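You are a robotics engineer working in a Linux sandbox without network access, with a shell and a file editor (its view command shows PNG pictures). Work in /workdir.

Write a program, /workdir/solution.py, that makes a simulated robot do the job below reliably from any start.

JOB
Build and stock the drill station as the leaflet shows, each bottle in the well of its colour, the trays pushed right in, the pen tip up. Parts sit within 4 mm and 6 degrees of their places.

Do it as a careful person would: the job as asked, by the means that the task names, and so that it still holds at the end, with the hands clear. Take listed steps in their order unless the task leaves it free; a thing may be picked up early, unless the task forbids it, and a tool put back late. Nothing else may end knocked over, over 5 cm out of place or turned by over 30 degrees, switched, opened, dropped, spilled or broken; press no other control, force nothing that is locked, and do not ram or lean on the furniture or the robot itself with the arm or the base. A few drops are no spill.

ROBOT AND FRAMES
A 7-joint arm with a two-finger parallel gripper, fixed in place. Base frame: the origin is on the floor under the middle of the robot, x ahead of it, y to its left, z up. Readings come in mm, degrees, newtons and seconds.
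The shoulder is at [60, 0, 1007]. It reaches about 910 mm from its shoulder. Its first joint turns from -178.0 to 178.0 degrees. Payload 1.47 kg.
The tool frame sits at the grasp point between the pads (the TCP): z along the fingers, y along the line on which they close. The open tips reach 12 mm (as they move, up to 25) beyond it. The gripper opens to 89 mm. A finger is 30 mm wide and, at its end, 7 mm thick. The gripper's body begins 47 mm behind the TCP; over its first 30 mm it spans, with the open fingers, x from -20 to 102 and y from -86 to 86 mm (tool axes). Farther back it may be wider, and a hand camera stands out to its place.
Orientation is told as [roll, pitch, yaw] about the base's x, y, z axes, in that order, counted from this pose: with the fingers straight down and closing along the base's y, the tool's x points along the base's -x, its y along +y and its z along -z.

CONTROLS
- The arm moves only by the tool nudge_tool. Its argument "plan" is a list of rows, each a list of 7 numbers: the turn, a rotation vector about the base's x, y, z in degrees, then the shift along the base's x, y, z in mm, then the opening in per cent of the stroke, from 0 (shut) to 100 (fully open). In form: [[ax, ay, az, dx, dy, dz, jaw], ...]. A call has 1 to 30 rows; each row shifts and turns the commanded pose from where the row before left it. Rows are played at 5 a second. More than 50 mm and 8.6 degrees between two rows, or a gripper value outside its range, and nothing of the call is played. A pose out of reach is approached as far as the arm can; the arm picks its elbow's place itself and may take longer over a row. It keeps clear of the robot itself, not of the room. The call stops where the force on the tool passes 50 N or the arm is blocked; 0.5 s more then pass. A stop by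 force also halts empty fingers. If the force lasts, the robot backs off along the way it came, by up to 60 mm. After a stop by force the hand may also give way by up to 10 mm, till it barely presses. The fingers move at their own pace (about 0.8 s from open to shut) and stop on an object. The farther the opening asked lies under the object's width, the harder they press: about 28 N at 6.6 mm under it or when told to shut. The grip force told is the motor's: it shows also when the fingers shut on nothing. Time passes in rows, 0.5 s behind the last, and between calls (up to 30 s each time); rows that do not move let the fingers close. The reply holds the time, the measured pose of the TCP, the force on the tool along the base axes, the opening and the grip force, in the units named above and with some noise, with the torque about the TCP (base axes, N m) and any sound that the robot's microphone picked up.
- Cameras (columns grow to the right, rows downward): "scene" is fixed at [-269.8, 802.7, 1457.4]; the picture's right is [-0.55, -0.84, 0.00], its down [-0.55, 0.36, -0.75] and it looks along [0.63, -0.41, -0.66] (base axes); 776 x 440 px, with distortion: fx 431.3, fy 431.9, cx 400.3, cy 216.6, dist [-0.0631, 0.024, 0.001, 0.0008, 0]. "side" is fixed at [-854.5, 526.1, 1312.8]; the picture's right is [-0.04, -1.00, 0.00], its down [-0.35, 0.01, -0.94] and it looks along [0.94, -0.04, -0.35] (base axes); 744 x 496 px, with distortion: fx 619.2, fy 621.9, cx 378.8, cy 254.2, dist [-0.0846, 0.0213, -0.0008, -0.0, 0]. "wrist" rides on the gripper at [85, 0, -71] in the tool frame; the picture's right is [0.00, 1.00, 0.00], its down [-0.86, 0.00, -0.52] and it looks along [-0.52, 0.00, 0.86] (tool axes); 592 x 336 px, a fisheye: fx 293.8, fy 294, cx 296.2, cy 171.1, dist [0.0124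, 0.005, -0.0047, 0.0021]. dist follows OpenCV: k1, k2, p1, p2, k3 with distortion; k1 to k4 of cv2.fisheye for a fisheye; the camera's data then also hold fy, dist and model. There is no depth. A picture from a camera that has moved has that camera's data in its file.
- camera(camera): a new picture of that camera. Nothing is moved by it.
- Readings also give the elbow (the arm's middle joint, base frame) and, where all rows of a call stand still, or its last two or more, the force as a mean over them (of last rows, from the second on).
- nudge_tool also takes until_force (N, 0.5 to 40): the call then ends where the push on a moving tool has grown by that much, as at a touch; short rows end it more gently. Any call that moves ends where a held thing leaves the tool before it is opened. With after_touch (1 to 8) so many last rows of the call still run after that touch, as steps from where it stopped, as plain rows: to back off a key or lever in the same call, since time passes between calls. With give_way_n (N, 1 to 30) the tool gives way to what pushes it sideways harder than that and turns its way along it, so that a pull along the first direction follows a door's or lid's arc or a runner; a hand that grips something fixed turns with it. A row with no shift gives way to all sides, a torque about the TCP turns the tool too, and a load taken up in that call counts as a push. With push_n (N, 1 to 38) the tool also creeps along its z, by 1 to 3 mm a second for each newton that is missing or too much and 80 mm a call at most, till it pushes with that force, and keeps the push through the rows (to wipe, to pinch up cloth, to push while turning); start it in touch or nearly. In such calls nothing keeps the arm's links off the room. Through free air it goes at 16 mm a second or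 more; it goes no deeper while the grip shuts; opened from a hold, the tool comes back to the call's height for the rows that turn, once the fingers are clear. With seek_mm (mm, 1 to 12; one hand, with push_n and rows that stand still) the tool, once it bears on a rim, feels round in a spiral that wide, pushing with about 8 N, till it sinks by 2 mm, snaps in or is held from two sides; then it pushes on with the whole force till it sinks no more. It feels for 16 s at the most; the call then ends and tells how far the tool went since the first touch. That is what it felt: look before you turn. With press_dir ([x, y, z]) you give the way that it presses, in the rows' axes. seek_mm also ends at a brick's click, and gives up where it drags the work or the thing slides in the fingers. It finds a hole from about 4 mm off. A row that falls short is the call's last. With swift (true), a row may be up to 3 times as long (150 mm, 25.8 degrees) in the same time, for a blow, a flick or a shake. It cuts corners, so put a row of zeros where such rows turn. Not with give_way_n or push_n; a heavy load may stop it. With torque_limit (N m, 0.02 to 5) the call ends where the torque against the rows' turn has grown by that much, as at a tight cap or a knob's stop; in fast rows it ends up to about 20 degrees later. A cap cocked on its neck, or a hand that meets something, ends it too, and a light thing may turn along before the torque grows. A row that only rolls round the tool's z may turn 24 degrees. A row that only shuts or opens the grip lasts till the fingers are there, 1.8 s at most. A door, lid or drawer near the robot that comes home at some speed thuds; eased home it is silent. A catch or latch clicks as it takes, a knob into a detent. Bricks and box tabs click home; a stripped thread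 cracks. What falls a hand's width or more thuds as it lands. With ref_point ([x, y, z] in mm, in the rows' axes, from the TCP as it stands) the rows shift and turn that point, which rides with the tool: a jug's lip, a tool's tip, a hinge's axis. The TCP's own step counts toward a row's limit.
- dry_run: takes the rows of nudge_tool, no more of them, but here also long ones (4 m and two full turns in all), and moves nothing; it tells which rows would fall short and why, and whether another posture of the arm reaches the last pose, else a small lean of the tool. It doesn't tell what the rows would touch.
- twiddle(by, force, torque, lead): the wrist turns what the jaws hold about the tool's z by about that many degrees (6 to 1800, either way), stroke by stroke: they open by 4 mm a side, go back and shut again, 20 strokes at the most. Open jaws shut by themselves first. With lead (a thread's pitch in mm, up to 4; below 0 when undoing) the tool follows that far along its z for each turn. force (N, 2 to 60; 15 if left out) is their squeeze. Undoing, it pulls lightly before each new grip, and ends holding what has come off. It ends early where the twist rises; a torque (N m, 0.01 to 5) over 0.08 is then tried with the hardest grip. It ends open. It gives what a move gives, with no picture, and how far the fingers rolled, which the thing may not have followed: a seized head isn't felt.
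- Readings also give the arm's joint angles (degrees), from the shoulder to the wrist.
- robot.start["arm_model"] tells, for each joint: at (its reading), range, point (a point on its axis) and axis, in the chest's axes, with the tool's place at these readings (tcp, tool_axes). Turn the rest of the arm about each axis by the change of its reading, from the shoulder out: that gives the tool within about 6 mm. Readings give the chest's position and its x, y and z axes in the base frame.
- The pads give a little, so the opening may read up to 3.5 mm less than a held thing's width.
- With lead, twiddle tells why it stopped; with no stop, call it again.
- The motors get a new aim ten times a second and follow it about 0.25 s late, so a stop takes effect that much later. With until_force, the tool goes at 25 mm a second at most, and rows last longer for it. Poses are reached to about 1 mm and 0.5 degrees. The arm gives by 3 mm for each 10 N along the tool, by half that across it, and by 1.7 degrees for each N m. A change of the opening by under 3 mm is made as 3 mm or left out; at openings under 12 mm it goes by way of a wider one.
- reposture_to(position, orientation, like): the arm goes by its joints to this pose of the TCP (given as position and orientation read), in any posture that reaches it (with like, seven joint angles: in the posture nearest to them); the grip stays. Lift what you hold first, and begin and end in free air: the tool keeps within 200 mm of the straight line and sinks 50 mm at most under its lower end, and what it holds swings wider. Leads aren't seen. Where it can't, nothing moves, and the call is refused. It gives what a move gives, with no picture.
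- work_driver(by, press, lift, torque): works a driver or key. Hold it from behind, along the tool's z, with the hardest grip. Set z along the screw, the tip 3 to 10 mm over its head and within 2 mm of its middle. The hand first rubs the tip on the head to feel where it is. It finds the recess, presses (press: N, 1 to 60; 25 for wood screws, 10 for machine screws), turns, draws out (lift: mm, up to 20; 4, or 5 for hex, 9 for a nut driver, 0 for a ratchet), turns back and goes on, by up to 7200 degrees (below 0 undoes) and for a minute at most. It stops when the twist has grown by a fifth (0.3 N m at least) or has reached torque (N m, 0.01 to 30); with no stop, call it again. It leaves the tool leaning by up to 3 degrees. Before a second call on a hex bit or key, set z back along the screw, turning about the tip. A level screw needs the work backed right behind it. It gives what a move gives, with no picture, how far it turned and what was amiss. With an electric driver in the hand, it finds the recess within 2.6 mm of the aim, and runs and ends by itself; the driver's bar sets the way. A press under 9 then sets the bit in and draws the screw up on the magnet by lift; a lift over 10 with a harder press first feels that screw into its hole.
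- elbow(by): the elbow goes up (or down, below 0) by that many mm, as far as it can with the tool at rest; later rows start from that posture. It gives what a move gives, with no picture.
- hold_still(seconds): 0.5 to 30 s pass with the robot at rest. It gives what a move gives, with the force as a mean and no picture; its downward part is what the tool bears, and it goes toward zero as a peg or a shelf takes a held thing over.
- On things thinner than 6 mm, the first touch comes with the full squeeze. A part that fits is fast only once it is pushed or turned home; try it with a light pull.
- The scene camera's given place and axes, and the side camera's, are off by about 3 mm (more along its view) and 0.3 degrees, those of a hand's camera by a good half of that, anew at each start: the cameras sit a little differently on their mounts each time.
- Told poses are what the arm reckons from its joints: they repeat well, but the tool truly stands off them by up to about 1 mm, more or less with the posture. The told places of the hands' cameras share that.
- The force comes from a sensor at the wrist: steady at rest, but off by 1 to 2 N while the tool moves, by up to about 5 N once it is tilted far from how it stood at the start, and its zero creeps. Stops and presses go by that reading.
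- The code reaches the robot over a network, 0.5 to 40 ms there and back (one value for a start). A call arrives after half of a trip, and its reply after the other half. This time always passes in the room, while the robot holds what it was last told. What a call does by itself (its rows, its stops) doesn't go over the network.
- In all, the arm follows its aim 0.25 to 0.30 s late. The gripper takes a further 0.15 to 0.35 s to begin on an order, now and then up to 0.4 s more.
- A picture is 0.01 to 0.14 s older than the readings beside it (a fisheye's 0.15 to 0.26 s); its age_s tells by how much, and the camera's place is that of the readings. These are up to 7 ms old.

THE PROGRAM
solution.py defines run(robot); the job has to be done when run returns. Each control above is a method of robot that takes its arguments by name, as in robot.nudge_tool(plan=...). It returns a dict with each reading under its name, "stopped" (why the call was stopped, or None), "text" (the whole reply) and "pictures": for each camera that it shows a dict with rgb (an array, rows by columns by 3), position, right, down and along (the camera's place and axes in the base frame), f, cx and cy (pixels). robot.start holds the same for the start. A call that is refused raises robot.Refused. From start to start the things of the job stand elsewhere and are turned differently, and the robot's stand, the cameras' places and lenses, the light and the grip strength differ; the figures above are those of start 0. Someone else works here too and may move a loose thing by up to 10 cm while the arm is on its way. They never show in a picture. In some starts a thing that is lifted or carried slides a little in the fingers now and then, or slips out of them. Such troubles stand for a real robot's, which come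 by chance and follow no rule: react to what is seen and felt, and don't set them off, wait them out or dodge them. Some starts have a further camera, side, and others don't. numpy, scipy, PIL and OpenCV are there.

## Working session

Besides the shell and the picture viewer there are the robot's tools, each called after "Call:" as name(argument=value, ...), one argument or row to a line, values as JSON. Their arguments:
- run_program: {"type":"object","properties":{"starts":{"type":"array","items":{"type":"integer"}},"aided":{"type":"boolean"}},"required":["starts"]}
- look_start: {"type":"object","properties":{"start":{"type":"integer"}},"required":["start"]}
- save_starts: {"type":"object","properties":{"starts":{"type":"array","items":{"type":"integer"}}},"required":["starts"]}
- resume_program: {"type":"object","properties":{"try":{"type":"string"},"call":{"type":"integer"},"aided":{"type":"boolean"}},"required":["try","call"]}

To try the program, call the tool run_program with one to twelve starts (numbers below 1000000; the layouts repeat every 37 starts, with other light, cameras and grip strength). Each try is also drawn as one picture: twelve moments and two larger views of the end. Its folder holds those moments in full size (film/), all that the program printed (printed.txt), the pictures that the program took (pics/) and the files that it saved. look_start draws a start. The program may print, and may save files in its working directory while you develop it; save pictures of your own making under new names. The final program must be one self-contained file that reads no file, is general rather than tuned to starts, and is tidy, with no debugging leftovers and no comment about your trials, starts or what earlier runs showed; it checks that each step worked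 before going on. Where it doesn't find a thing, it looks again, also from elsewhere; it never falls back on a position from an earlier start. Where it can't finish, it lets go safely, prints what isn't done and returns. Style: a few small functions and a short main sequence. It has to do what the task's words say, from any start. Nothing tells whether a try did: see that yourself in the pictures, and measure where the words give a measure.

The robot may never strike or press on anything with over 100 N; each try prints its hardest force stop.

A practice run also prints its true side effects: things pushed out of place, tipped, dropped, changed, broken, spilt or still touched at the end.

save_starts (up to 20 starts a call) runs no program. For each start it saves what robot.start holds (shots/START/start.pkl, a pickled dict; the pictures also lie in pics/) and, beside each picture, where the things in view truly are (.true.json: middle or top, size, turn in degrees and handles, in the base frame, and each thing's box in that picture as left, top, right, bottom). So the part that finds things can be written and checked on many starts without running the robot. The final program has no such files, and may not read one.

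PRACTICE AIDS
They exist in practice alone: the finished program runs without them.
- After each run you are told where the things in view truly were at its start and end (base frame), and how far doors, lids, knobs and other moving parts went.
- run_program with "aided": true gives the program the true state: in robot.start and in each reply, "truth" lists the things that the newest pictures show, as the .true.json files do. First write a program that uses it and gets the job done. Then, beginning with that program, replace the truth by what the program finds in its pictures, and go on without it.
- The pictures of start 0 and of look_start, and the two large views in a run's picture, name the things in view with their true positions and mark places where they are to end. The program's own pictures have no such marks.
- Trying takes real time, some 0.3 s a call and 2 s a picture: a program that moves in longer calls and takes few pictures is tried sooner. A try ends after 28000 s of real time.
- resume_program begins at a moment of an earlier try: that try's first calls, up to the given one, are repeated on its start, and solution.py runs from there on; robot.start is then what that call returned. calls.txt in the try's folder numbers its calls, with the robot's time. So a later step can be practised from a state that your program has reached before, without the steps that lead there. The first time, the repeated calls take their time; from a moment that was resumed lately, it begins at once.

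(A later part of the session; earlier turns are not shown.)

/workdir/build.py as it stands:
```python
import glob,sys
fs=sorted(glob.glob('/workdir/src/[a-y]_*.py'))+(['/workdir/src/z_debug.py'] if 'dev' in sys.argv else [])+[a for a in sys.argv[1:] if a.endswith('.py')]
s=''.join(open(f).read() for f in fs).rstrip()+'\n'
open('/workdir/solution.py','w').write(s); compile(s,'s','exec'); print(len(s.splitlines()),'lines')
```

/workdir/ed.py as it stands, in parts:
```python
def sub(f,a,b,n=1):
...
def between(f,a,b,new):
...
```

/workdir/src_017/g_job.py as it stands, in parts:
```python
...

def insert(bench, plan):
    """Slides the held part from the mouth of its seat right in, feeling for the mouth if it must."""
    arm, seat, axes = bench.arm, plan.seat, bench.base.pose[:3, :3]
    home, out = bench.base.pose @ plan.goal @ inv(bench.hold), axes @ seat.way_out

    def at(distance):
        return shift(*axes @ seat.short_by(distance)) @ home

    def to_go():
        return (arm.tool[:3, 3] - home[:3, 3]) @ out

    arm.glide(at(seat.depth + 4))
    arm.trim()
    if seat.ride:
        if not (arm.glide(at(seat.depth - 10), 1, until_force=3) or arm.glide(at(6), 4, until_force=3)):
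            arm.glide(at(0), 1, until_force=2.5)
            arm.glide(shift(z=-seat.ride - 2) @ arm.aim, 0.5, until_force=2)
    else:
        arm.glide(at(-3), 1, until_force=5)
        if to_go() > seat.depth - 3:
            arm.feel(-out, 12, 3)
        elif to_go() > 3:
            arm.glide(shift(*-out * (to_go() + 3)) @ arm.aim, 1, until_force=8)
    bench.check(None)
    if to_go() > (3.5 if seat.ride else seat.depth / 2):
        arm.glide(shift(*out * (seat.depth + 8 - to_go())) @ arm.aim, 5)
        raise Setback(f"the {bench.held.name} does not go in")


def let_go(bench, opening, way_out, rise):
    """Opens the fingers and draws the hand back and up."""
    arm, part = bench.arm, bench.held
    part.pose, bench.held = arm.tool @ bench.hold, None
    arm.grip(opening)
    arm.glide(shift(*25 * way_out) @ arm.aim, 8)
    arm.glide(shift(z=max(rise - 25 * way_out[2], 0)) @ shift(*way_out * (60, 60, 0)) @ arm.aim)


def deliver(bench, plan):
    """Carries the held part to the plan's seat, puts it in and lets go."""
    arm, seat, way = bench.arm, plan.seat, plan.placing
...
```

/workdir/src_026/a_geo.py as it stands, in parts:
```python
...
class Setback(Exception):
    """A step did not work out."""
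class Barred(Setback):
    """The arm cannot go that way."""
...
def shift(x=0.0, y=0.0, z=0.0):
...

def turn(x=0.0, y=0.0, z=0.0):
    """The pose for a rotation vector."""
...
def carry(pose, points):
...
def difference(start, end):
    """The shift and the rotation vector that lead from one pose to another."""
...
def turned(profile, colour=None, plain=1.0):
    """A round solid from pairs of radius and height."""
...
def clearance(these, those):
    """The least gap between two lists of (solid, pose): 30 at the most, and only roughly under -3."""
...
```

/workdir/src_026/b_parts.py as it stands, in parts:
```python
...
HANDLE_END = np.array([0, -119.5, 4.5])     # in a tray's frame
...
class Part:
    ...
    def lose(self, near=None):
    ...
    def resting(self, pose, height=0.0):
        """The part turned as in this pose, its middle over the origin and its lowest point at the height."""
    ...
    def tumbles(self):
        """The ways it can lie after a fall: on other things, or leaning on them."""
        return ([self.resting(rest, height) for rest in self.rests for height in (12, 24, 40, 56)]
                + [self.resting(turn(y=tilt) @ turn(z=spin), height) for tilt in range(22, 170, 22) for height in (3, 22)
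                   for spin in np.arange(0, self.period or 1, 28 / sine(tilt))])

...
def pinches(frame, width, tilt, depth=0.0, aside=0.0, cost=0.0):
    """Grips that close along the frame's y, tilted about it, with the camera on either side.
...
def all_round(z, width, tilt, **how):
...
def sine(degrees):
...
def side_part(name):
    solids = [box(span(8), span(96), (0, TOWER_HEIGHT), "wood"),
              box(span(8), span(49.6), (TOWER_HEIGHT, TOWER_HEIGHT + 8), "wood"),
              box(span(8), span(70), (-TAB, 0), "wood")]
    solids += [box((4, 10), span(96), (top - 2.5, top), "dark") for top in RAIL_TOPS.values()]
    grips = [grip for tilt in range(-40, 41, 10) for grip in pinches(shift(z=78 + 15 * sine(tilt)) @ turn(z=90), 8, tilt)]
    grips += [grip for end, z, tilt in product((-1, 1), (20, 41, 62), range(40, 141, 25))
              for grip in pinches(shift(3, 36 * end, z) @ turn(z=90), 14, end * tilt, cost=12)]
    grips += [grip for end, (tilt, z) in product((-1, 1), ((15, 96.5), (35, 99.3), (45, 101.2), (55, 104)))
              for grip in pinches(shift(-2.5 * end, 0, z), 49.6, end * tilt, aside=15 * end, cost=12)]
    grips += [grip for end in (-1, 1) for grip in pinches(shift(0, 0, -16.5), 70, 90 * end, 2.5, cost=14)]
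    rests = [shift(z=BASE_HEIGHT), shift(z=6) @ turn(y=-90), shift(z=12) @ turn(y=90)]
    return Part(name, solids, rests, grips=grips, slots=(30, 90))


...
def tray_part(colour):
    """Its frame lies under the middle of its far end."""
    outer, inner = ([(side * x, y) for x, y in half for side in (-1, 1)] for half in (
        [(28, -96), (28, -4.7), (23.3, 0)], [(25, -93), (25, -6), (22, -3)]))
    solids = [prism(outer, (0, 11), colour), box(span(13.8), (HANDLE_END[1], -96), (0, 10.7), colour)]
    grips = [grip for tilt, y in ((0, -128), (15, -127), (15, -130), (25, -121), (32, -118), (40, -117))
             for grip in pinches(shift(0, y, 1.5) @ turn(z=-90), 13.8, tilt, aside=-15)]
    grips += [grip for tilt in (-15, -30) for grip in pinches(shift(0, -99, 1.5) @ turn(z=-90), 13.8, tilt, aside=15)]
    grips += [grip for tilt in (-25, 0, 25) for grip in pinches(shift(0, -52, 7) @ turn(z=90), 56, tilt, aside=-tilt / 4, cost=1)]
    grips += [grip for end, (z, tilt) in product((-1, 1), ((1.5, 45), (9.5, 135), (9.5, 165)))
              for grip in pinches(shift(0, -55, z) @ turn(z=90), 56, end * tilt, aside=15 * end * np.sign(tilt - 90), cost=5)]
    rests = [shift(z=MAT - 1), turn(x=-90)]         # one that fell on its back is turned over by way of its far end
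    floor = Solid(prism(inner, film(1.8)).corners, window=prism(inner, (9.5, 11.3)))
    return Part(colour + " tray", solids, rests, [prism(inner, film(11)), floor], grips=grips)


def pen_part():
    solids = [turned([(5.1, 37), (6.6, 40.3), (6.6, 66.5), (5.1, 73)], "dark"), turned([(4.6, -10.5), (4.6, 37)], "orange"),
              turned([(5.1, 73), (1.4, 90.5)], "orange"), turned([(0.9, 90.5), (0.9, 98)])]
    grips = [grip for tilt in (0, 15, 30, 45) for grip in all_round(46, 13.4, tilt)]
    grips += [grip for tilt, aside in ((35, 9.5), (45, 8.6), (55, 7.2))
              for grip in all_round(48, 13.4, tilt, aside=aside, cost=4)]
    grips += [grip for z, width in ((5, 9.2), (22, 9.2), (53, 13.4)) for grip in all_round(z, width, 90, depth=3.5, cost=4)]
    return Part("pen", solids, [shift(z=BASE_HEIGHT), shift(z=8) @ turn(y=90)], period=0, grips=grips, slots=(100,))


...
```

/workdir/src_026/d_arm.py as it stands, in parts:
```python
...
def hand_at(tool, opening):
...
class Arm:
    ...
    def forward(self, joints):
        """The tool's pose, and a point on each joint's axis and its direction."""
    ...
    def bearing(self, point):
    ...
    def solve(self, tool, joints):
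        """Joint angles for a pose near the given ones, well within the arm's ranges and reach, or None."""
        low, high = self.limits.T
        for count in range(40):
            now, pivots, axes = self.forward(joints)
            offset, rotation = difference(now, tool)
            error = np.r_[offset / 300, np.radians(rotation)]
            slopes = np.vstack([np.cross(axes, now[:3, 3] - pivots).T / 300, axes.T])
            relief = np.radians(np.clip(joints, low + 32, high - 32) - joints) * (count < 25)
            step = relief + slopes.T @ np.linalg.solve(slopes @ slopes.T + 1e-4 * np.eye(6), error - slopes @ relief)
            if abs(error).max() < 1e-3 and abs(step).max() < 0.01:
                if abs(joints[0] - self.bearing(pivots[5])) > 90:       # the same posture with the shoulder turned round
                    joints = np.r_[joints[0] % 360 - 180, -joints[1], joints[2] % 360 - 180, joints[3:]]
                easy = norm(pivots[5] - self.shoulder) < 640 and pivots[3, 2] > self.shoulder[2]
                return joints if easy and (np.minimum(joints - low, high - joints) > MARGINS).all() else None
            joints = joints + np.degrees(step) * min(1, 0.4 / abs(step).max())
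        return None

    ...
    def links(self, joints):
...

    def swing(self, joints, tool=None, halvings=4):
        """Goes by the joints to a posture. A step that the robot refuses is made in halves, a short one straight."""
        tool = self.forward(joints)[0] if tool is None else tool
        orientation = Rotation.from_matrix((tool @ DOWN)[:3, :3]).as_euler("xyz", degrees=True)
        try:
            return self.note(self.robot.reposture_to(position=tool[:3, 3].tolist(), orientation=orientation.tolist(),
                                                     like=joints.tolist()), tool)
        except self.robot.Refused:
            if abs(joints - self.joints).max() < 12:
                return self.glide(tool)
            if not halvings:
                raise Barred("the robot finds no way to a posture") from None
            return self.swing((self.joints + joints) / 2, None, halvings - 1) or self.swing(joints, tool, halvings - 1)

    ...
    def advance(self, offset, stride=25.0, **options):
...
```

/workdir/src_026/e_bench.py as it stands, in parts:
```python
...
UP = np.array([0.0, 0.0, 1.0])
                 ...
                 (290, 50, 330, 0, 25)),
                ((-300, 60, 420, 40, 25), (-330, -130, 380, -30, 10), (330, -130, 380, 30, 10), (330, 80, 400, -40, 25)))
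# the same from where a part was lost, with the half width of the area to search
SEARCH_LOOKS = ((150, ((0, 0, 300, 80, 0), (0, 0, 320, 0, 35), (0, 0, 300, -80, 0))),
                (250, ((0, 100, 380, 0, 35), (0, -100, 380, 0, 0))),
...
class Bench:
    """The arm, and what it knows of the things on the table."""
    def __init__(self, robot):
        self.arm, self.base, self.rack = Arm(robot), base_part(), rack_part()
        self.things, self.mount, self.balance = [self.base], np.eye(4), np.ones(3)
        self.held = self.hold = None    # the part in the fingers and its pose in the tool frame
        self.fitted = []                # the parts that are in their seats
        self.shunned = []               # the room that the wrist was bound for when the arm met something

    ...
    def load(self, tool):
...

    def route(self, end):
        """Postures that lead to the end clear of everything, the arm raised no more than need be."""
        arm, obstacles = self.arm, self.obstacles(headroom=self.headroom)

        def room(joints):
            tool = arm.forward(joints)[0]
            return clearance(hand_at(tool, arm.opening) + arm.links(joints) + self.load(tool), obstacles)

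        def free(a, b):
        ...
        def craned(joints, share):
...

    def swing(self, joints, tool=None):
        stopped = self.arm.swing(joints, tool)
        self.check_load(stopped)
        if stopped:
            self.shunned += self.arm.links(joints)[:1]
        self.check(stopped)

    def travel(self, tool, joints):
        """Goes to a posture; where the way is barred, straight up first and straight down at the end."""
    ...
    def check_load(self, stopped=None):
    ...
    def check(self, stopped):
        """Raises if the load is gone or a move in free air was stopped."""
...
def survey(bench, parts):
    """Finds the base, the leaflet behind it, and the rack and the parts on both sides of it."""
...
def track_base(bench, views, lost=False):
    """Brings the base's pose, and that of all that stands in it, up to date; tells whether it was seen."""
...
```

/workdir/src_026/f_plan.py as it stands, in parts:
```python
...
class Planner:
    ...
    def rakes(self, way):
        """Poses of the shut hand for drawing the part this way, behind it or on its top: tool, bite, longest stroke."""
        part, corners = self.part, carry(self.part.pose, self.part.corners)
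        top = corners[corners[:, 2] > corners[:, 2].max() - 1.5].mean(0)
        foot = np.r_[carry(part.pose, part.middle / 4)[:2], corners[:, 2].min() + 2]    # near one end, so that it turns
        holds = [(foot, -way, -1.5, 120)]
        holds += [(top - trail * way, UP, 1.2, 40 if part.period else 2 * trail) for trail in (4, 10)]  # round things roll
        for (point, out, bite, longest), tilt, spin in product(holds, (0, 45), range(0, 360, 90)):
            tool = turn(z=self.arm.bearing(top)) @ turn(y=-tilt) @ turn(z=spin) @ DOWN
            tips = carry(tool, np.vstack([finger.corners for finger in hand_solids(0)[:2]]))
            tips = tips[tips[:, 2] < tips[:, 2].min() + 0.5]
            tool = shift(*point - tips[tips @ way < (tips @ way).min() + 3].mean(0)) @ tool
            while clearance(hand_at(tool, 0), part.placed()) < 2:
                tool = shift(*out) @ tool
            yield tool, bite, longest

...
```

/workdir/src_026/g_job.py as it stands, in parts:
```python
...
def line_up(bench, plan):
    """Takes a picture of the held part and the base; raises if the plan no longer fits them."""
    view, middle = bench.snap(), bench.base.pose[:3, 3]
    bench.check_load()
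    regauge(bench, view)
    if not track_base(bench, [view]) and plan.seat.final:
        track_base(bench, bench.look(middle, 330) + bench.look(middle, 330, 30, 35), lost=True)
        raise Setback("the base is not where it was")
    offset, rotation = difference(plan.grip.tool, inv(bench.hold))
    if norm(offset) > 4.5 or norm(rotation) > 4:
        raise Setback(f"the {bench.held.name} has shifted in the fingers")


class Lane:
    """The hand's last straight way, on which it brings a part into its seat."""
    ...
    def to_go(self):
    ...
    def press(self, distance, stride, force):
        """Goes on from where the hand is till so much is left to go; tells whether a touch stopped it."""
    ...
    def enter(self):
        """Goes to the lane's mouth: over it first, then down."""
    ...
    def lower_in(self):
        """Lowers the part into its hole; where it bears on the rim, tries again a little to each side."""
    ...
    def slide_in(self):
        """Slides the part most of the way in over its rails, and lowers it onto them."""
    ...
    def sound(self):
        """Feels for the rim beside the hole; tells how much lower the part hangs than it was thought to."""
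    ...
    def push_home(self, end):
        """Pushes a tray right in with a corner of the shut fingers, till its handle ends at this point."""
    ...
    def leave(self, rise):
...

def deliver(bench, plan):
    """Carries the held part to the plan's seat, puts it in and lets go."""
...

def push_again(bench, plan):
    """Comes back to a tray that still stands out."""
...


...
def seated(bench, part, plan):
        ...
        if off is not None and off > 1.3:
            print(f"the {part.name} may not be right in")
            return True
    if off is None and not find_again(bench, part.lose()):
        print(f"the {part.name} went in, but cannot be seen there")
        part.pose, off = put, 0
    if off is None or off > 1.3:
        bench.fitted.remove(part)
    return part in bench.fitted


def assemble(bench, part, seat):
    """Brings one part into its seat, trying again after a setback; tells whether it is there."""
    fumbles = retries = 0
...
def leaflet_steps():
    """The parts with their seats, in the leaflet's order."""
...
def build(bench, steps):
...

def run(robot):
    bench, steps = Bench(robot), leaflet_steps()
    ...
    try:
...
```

```bash
cd /workdir && python - <<'E'
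from ed import *
# long lines
sub('b_parts.py','''        return ([self.resting(rest, height) for rest in self.rests for height in (12, 24, 40, 56)]
                + [self.resting(turn(y=tilt) @ turn(z=spin), height) for tilt in range(22, 170, 22) for height in (3, 22)
                   for spin in np.arange(0, self.period or 1, 28 / sine(tilt))])''',
'''        leaning = [self.resting(turn(y=tilt) @ turn(z=spin), height)
                   for tilt in range(22, 170, 22) for height in (3, 22)
                   for spin in np.arange(0, self.period or 1, 28 / sine(tilt))]
        return [self.resting(rest, height) for rest in self.rests for height in (12, 24, 40, 56)] + leaning''')
sub('b_parts.py','''    grips = [grip for tilt in range(-40, 41, 10) for grip in pinches(shift(z=78 + 15 * sine(tilt)) @ turn(z=90), 8, tilt)]''',
'''    grips = [grip for tilt in range(-40, 41, 10)
             for grip in pinches(shift(z=78 + 15 * sine(tilt)) @ turn(z=90), 8, tilt)]''')
sub('b_parts.py','''    grips += [grip for tilt in (-25, 0, 25) for grip in pinches(shift(0, -52, 7) @ turn(z=90), 56, tilt, aside=-tilt / 4, cost=1)]
    grips += [grip for end, (z, tilt) in product((-1, 1), ((1.5, 45), (9.5, 135), (9.5, 165)))
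              for grip in pinches(shift(0, -55, z) @ turn(z=90), 56, end * tilt, aside=15 * end * np.sign(tilt - 90), cost=5)]''',
'''    grips += [grip for tilt in (-25, 0, 25)
              for grip in pinches(shift(0, -52, 7) @ turn(z=90), 56, tilt, aside=-tilt / 4, cost=1)]
    grips += [grip for end, (z, tilt, aside) in product((-1, 1), ((1.5, 45, -15), (9.5, 135, 15), (9.5, 165, 15)))
              for grip in pinches(shift(0, -55, z) @ turn(z=90), 56, end * tilt, aside=end * aside, cost=5)]''')
sub('b_parts.py','''    solids = [turned([(5.1, 37), (6.6, 40.3), (6.6, 66.5), (5.1, 73)], "dark"), turned([(4.6, -10.5), (4.6, 37)], "orange"),
              turned''','''    solids = [turned([(5.1, 37), (6.6, 40.3), (6.6, 66.5), (5.1, 73)], "dark"),
              turned([(4.6, -10.5), (4.6, 37)], "orange"),
              turned''')
sub('b_parts.py','''    grips += [grip for z, width in ((5, 9.2), (22, 9.2), (53, 13.4)) for grip in all_round(z, width, 90, depth=3.5, cost=4)]''',
'''    grips += [grip for z, width in ((5, 9.2), (22, 9.2), (53, 13.4))
              for grip in all_round(z, width, 90, depth=3.5, cost=4)]''')
sub('d_arm.py','''> 90:       # the same posture with the shoulder turned round''','''> 90:   # the same posture, the shoulder turned round''')
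sub('e_bench.py','''SEARCH_LOOKS = ((150,''','''SEARCH_LOOKS = ((150,''')
sub('f_plan.py','''        holds += [(top - trail * way, UP, 1.2, 40 if part.period else 2 * trail) for trail in (4, 10)]  # round things roll
''','''        # a round thing rolls out from under the tips, so its stroke is short
        holds += [(top - trail * way, UP, 1.2, 40 if part.period else 2 * trail) for trail in (4, 10)]
''')
sub('e_bench.py','''                ((-300, 60, 420, 40, 25), (-330, -130, 380, -30, 10), (330, -130, 380, 30, 10), (330, 80, 400, -40, 25)))''',
'''                ((-300, 60, 420, 40, 25), (-330, -130, 380, -30, 10), (330, -130, 380, 30, 10),
                 (330, 80, 400, -40, 25)))''')

# route in small pieces
between('e_bench.py','    def route(self, end):','    def swing(self, joints, tool=None):','''    def room(self, joints, obstacles):
        """How far the hand, the wrist and the load keep from the obstacles in this posture."""
        tool = self.arm.forward(joints)[0]
        return clearance(hand_at(tool, self.arm.opening) + self.arm.links(joints) + self.load(tool), obstacles)

    def strides(self, start, end):
        """The postures on the way between two. A load goes in short steps, so that it is not flung if it slips."""
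        offset, rotation = difference(self.arm.forward(start)[0], self.arm.forward(end)[0])
        laden = max(norm(offset) / 40, norm(rotation) / 25) if self.held else 0
        return list(np.linspace(start, end, 2 + int(max(abs(end - start)[[0, 4, 5]].max() / 75, laden)))[1:])

    def route(self, end):
        """Postures that lead to the end clear of everything, the arm raised no more than need be."""
        start, obstacles = self.arm.joints, self.obstacles(headroom=self.headroom)
        margin = min(15, self.room(start, obstacles) - 3, self.room(end, obstacles) - 3)

        def free(a, b):
            count = int(abs(b - a) @ [0.5, 0.5, 0.3, 0.4, 0.2, 0.2, 0.1]) + 3
            return all(self.room(joints, obstacles) > margin for joints in np.linspace(a, b, count)[1:])

        for detour in self.arm.detours(start, end):
            legs = list(zip([start] + detour, detour + [end]))
            if all(free(*leg) for leg in legs):
                return [joints for leg in legs for joints in self.strides(*leg)]
        raise Barred("no free way")

''')
sub('d_arm.py','''    def swing(self, joints, tool=None, halvings=4):''','''    def craned(self, joints, share):
        """The posture, drawn by a share towards the one in which the arm stands high."""
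        crane = np.r_[self.bearing(self.forward(joints)[1][5]), -5, 0, 80, joints[4:]]
        return joints + share * (crane - joints)

    def lifted(self, joints, share):
        higher = self.solve(shift(z=200 * share) @ self.forward(joints)[0], joints)
        return self.craned(joints, share) if higher is None else higher

    def detours(self, start, end):
        """Lists of postures to pass between two others: none at first, then ever higher ones."""
        yield []
        for share, raised in product((0.15, 0.3, 0.5, 0.75, 1), (self.lifted, self.craned)):
            yield [raised((start + end) / 2, share)]
            yield [raised(start, share), raised(end, share)]

    def swing(self, joints, tool=None, halvings=4):''')

# parking does not go by the base
sub('g_job.py','''    if not track_base(bench, [view]) and plan.seat.final:''','''    if plan.seat.final and not track_base(bench, [view]):''')

between('g_job.py','def deliver(bench, plan):','def push_again','''def insert(bench, plan):
    """Brings the held part from over its seat into it; returns the lane by which the hand went."""
    arm, seat = bench.arm, plan.seat
    lane = line_up(bench, plan)
    stopped = lane.enter()
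    bench.check(lane.to_go() > seat.depth + 28 and stopped)
    if not seat.depth:
        lane.press(-12, 1, 3)
        return lane
    if not stopped:
        lane = line_up(bench, plan)
        if lane.slide_in() if seat.ride else lane.lower_in():
            return lane
    arm.advance((seat.depth + 8 + 20 * (not seat.ride) - lane.to_go()) * lane.out, 5)
    bench.check_load()
    if not seat.ride:
        sag = lane.sound()
        bench.hold = inv(arm.tool) @ shift(z=-sag) @ arm.tool @ bench.hold
    raise Setback(f"the {bench.held.name} does not go in")


def deliver(bench, plan):
    """Carries the held part to the plan's seat, puts it in and lets go."""
    arm, part, seat = bench.arm, bench.held, plan.seat
    bench.travel(plan.placing.hover, plan.end)
    lane = insert(bench, plan)
    bench.check_load()
    part.pose, bench.held = arm.tool @ bench.hold, None
    arm.grip(plan.placing.opening)
    if seat.ride:
        part.pose = bench.base.pose @ plan.goal
        lane.push_home(carry(part.pose, HANDLE_END))
    lane.leave(plan.placing.rise)
    if seat.final:
        bench.fitted.append(part)
    else:
        part.lose()


''')
sub('g_job.py','''    """Takes a picture of the held part and the base; raises if the plan no longer fits them."""''','''    """Takes a picture of the held part and the base; returns the lane, or raises if the plan no longer fits."""''')
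sub('g_job.py','''        raise Setback(f"the {bench.held.name} has shifted in the fingers")
''','''        raise Setback(f"the {bench.held.name} has shifted in the fingers")
    return Lane(bench, plan)
''')
# honest report
sub('e_bench.py','''        self.shunned = [] ''','''        self.doubtful = []              # those of them that no picture has shown to be right in
        self.shunned = [] ''')
sub('g_job.py','''            print(f"the {part.name} may not be right in")
            return True''','''            bench.doubtful.append(part)
            return True''')
sub('g_job.py','''        print(f"the {part.name} went in, but cannot be seen there")
        part.pose, off = put, 0''','''        bench.doubtful.append(part)
        part.pose, off = put, 0''')
sub('g_job.py','''                break
    return part in bench.fitted


def put_down''','''                break
    bench.doubtful.append(part)
    return part in bench.fitted


def put_down''')
between('g_job.py','def run(robot):',None,'''def report(bench, parts):
    missing = [part.name for part in parts if part not in bench.fitted]
    unsure = [f"{part.name} (put in, but not seen in its seat)" for part in bench.fitted if part in bench.doubtful]
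    print("not done:", ", ".join(missing + unsure) or "nothing")


def run(robot):
    bench, steps = Bench(robot), leaflet_steps()
    parts = [part for part, _ in steps]
    try:
        survey(bench, parts)
        build(bench, steps)
    except (Setback, robot.Refused) as setback:
        print(setback)
        if bench.held:
            put_down(bench)
    report(bench, parts)
''')
E
python build.py && awk 'length>120 {print FILENAME":"FNR": "length}' src/[a-g]_*.py; python build.py dev; cat dev.py | head -30; python t8.py 4 25
```

```text
1669 lines
1790 lines
import glob,pickle,json,sys
src=''.join(open(f).read() for f in sorted(glob.glob('/workdir/src/[a-y]_*.py')))
exec(compile(src,'core','exec'),globals())
from util import save,sheet,truth,load
def overlay(view,items,sc=2,scene=(),crop=None):
    im=cv2.resize(view.lens['rgb'],None,fx=sc,fy=sc,interpolation=cv2.INTER_CUBIC); U=[]
    for part,pose in items:
        t=Trace(view,part,pose,[s for s in scene if s[0] not in part.solids],1.5)
        if len(t.pixels)==0: continue
        for (u,v),s in zip((t.pixels+.5)*sc-.5,t.support()):
            cv2.circle(im,(int(round(u)),int(round(v))),1,(0,255,255) if s>.5 else (255,0,255),-1); U.append((u,v))
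    if crop and U:
        U=np.array(U); a=np.maximum(U.min(0)-crop,0).astype(int); b=(U.max(0)+crop).astype(int); im=im[a[1]:b[1],a[0]:b[0]]
    return im
def yaw(P): return np.degrees(np.arctan2(P[1,0],P[0,0]))
def wview(c,w=89):
    told=shift(*c['position']); told[:3,:3]=np.transpose([c[a] for a in ('right','down','along')])
    M=shift(85,0,-71); M[:3,:3]=np.transpose([[0,1,0],[-.856,0,-.517],[-.517,0,.856]])
    return View(c,hand_at(told@inv(M),w)[:6])
def dataset(s):
    S=pickle.load(open(f'/workdir/runs/006_start{s}/shots.pkl','rb')); V=[wview(c) for _,c,_ in S]
    b=[t for t in truth(s) if t['name']=='station base'][0]
    base=base_part(); base.pose=shift(*b['centre'][:2],762)@turn(z=b['yaw'])
    m,bal=calibrate(base,[V[i] for i in (0,1,2,5)])
    for v in V: v.correct(m,bal)
    return base,V
class Run:
    def __init__(s,d):
        s.d=glob.glob(f'/workdir/runs/{d}')[0]; s.S=pickle.load(open(s.d+'/states.pkl','rb'))
        s.files=sorted(glob.glob(s.d+'/pics/*_wrist.png'),key=lambda f:int(f.split('/')[-1].split('_')[0]))
4 76s red[PARK] 0/0 c6 v114 | red 35/55 c13 v112 | orange 0/0 c1 v214 | yellow 15/15 c5 v113 | green 0/0 c0 v16 | teal 0/0 c0 v17 | blue[PARK] 0/0 c5 v211 | blue 35/55 c14 v116 | purple 0/0 c1 v211 | left 0/0 c1 v17 | right 10/10 c5 v18 | back 10/10 c7 v19 | roof 0/0 c2 v18 | blueT 15/15 c11H v27 | pinkT 15/15 c10 v19 | yellowT[PARK] 0/0 c9H v115 | yellowT 15/15 c8 v19 | tealT 15/15 c8 v16 | pen 15/15 c5 v18
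25 47s red 0/0 c0 v18 | orange 0/0 c1 v217 | yellow 15/15 c4 v112 | green 0/0 c1 v211 | teal 0/0 c0 v18 | blue[PARK] 15/0 c11 v317 | blue 45/45 c14F v27 | purple 0/0 c1 v311 | left 0/0 c1 v16 | right 10/10 c5 v18 | back 20/20 c6 v110 | roof 0/0 c2 v18 | blueT 15/15 c11 v29 | pinkT 15/15 c8 v19 | yellowT 15/15 c7 v111 | tealT 15/15 c7 v15 | pen 15/15 c5 v18
```

```bash
cd /workdir && cp -r src src_027 && python build.py dev
```

```text
1790 lines
```

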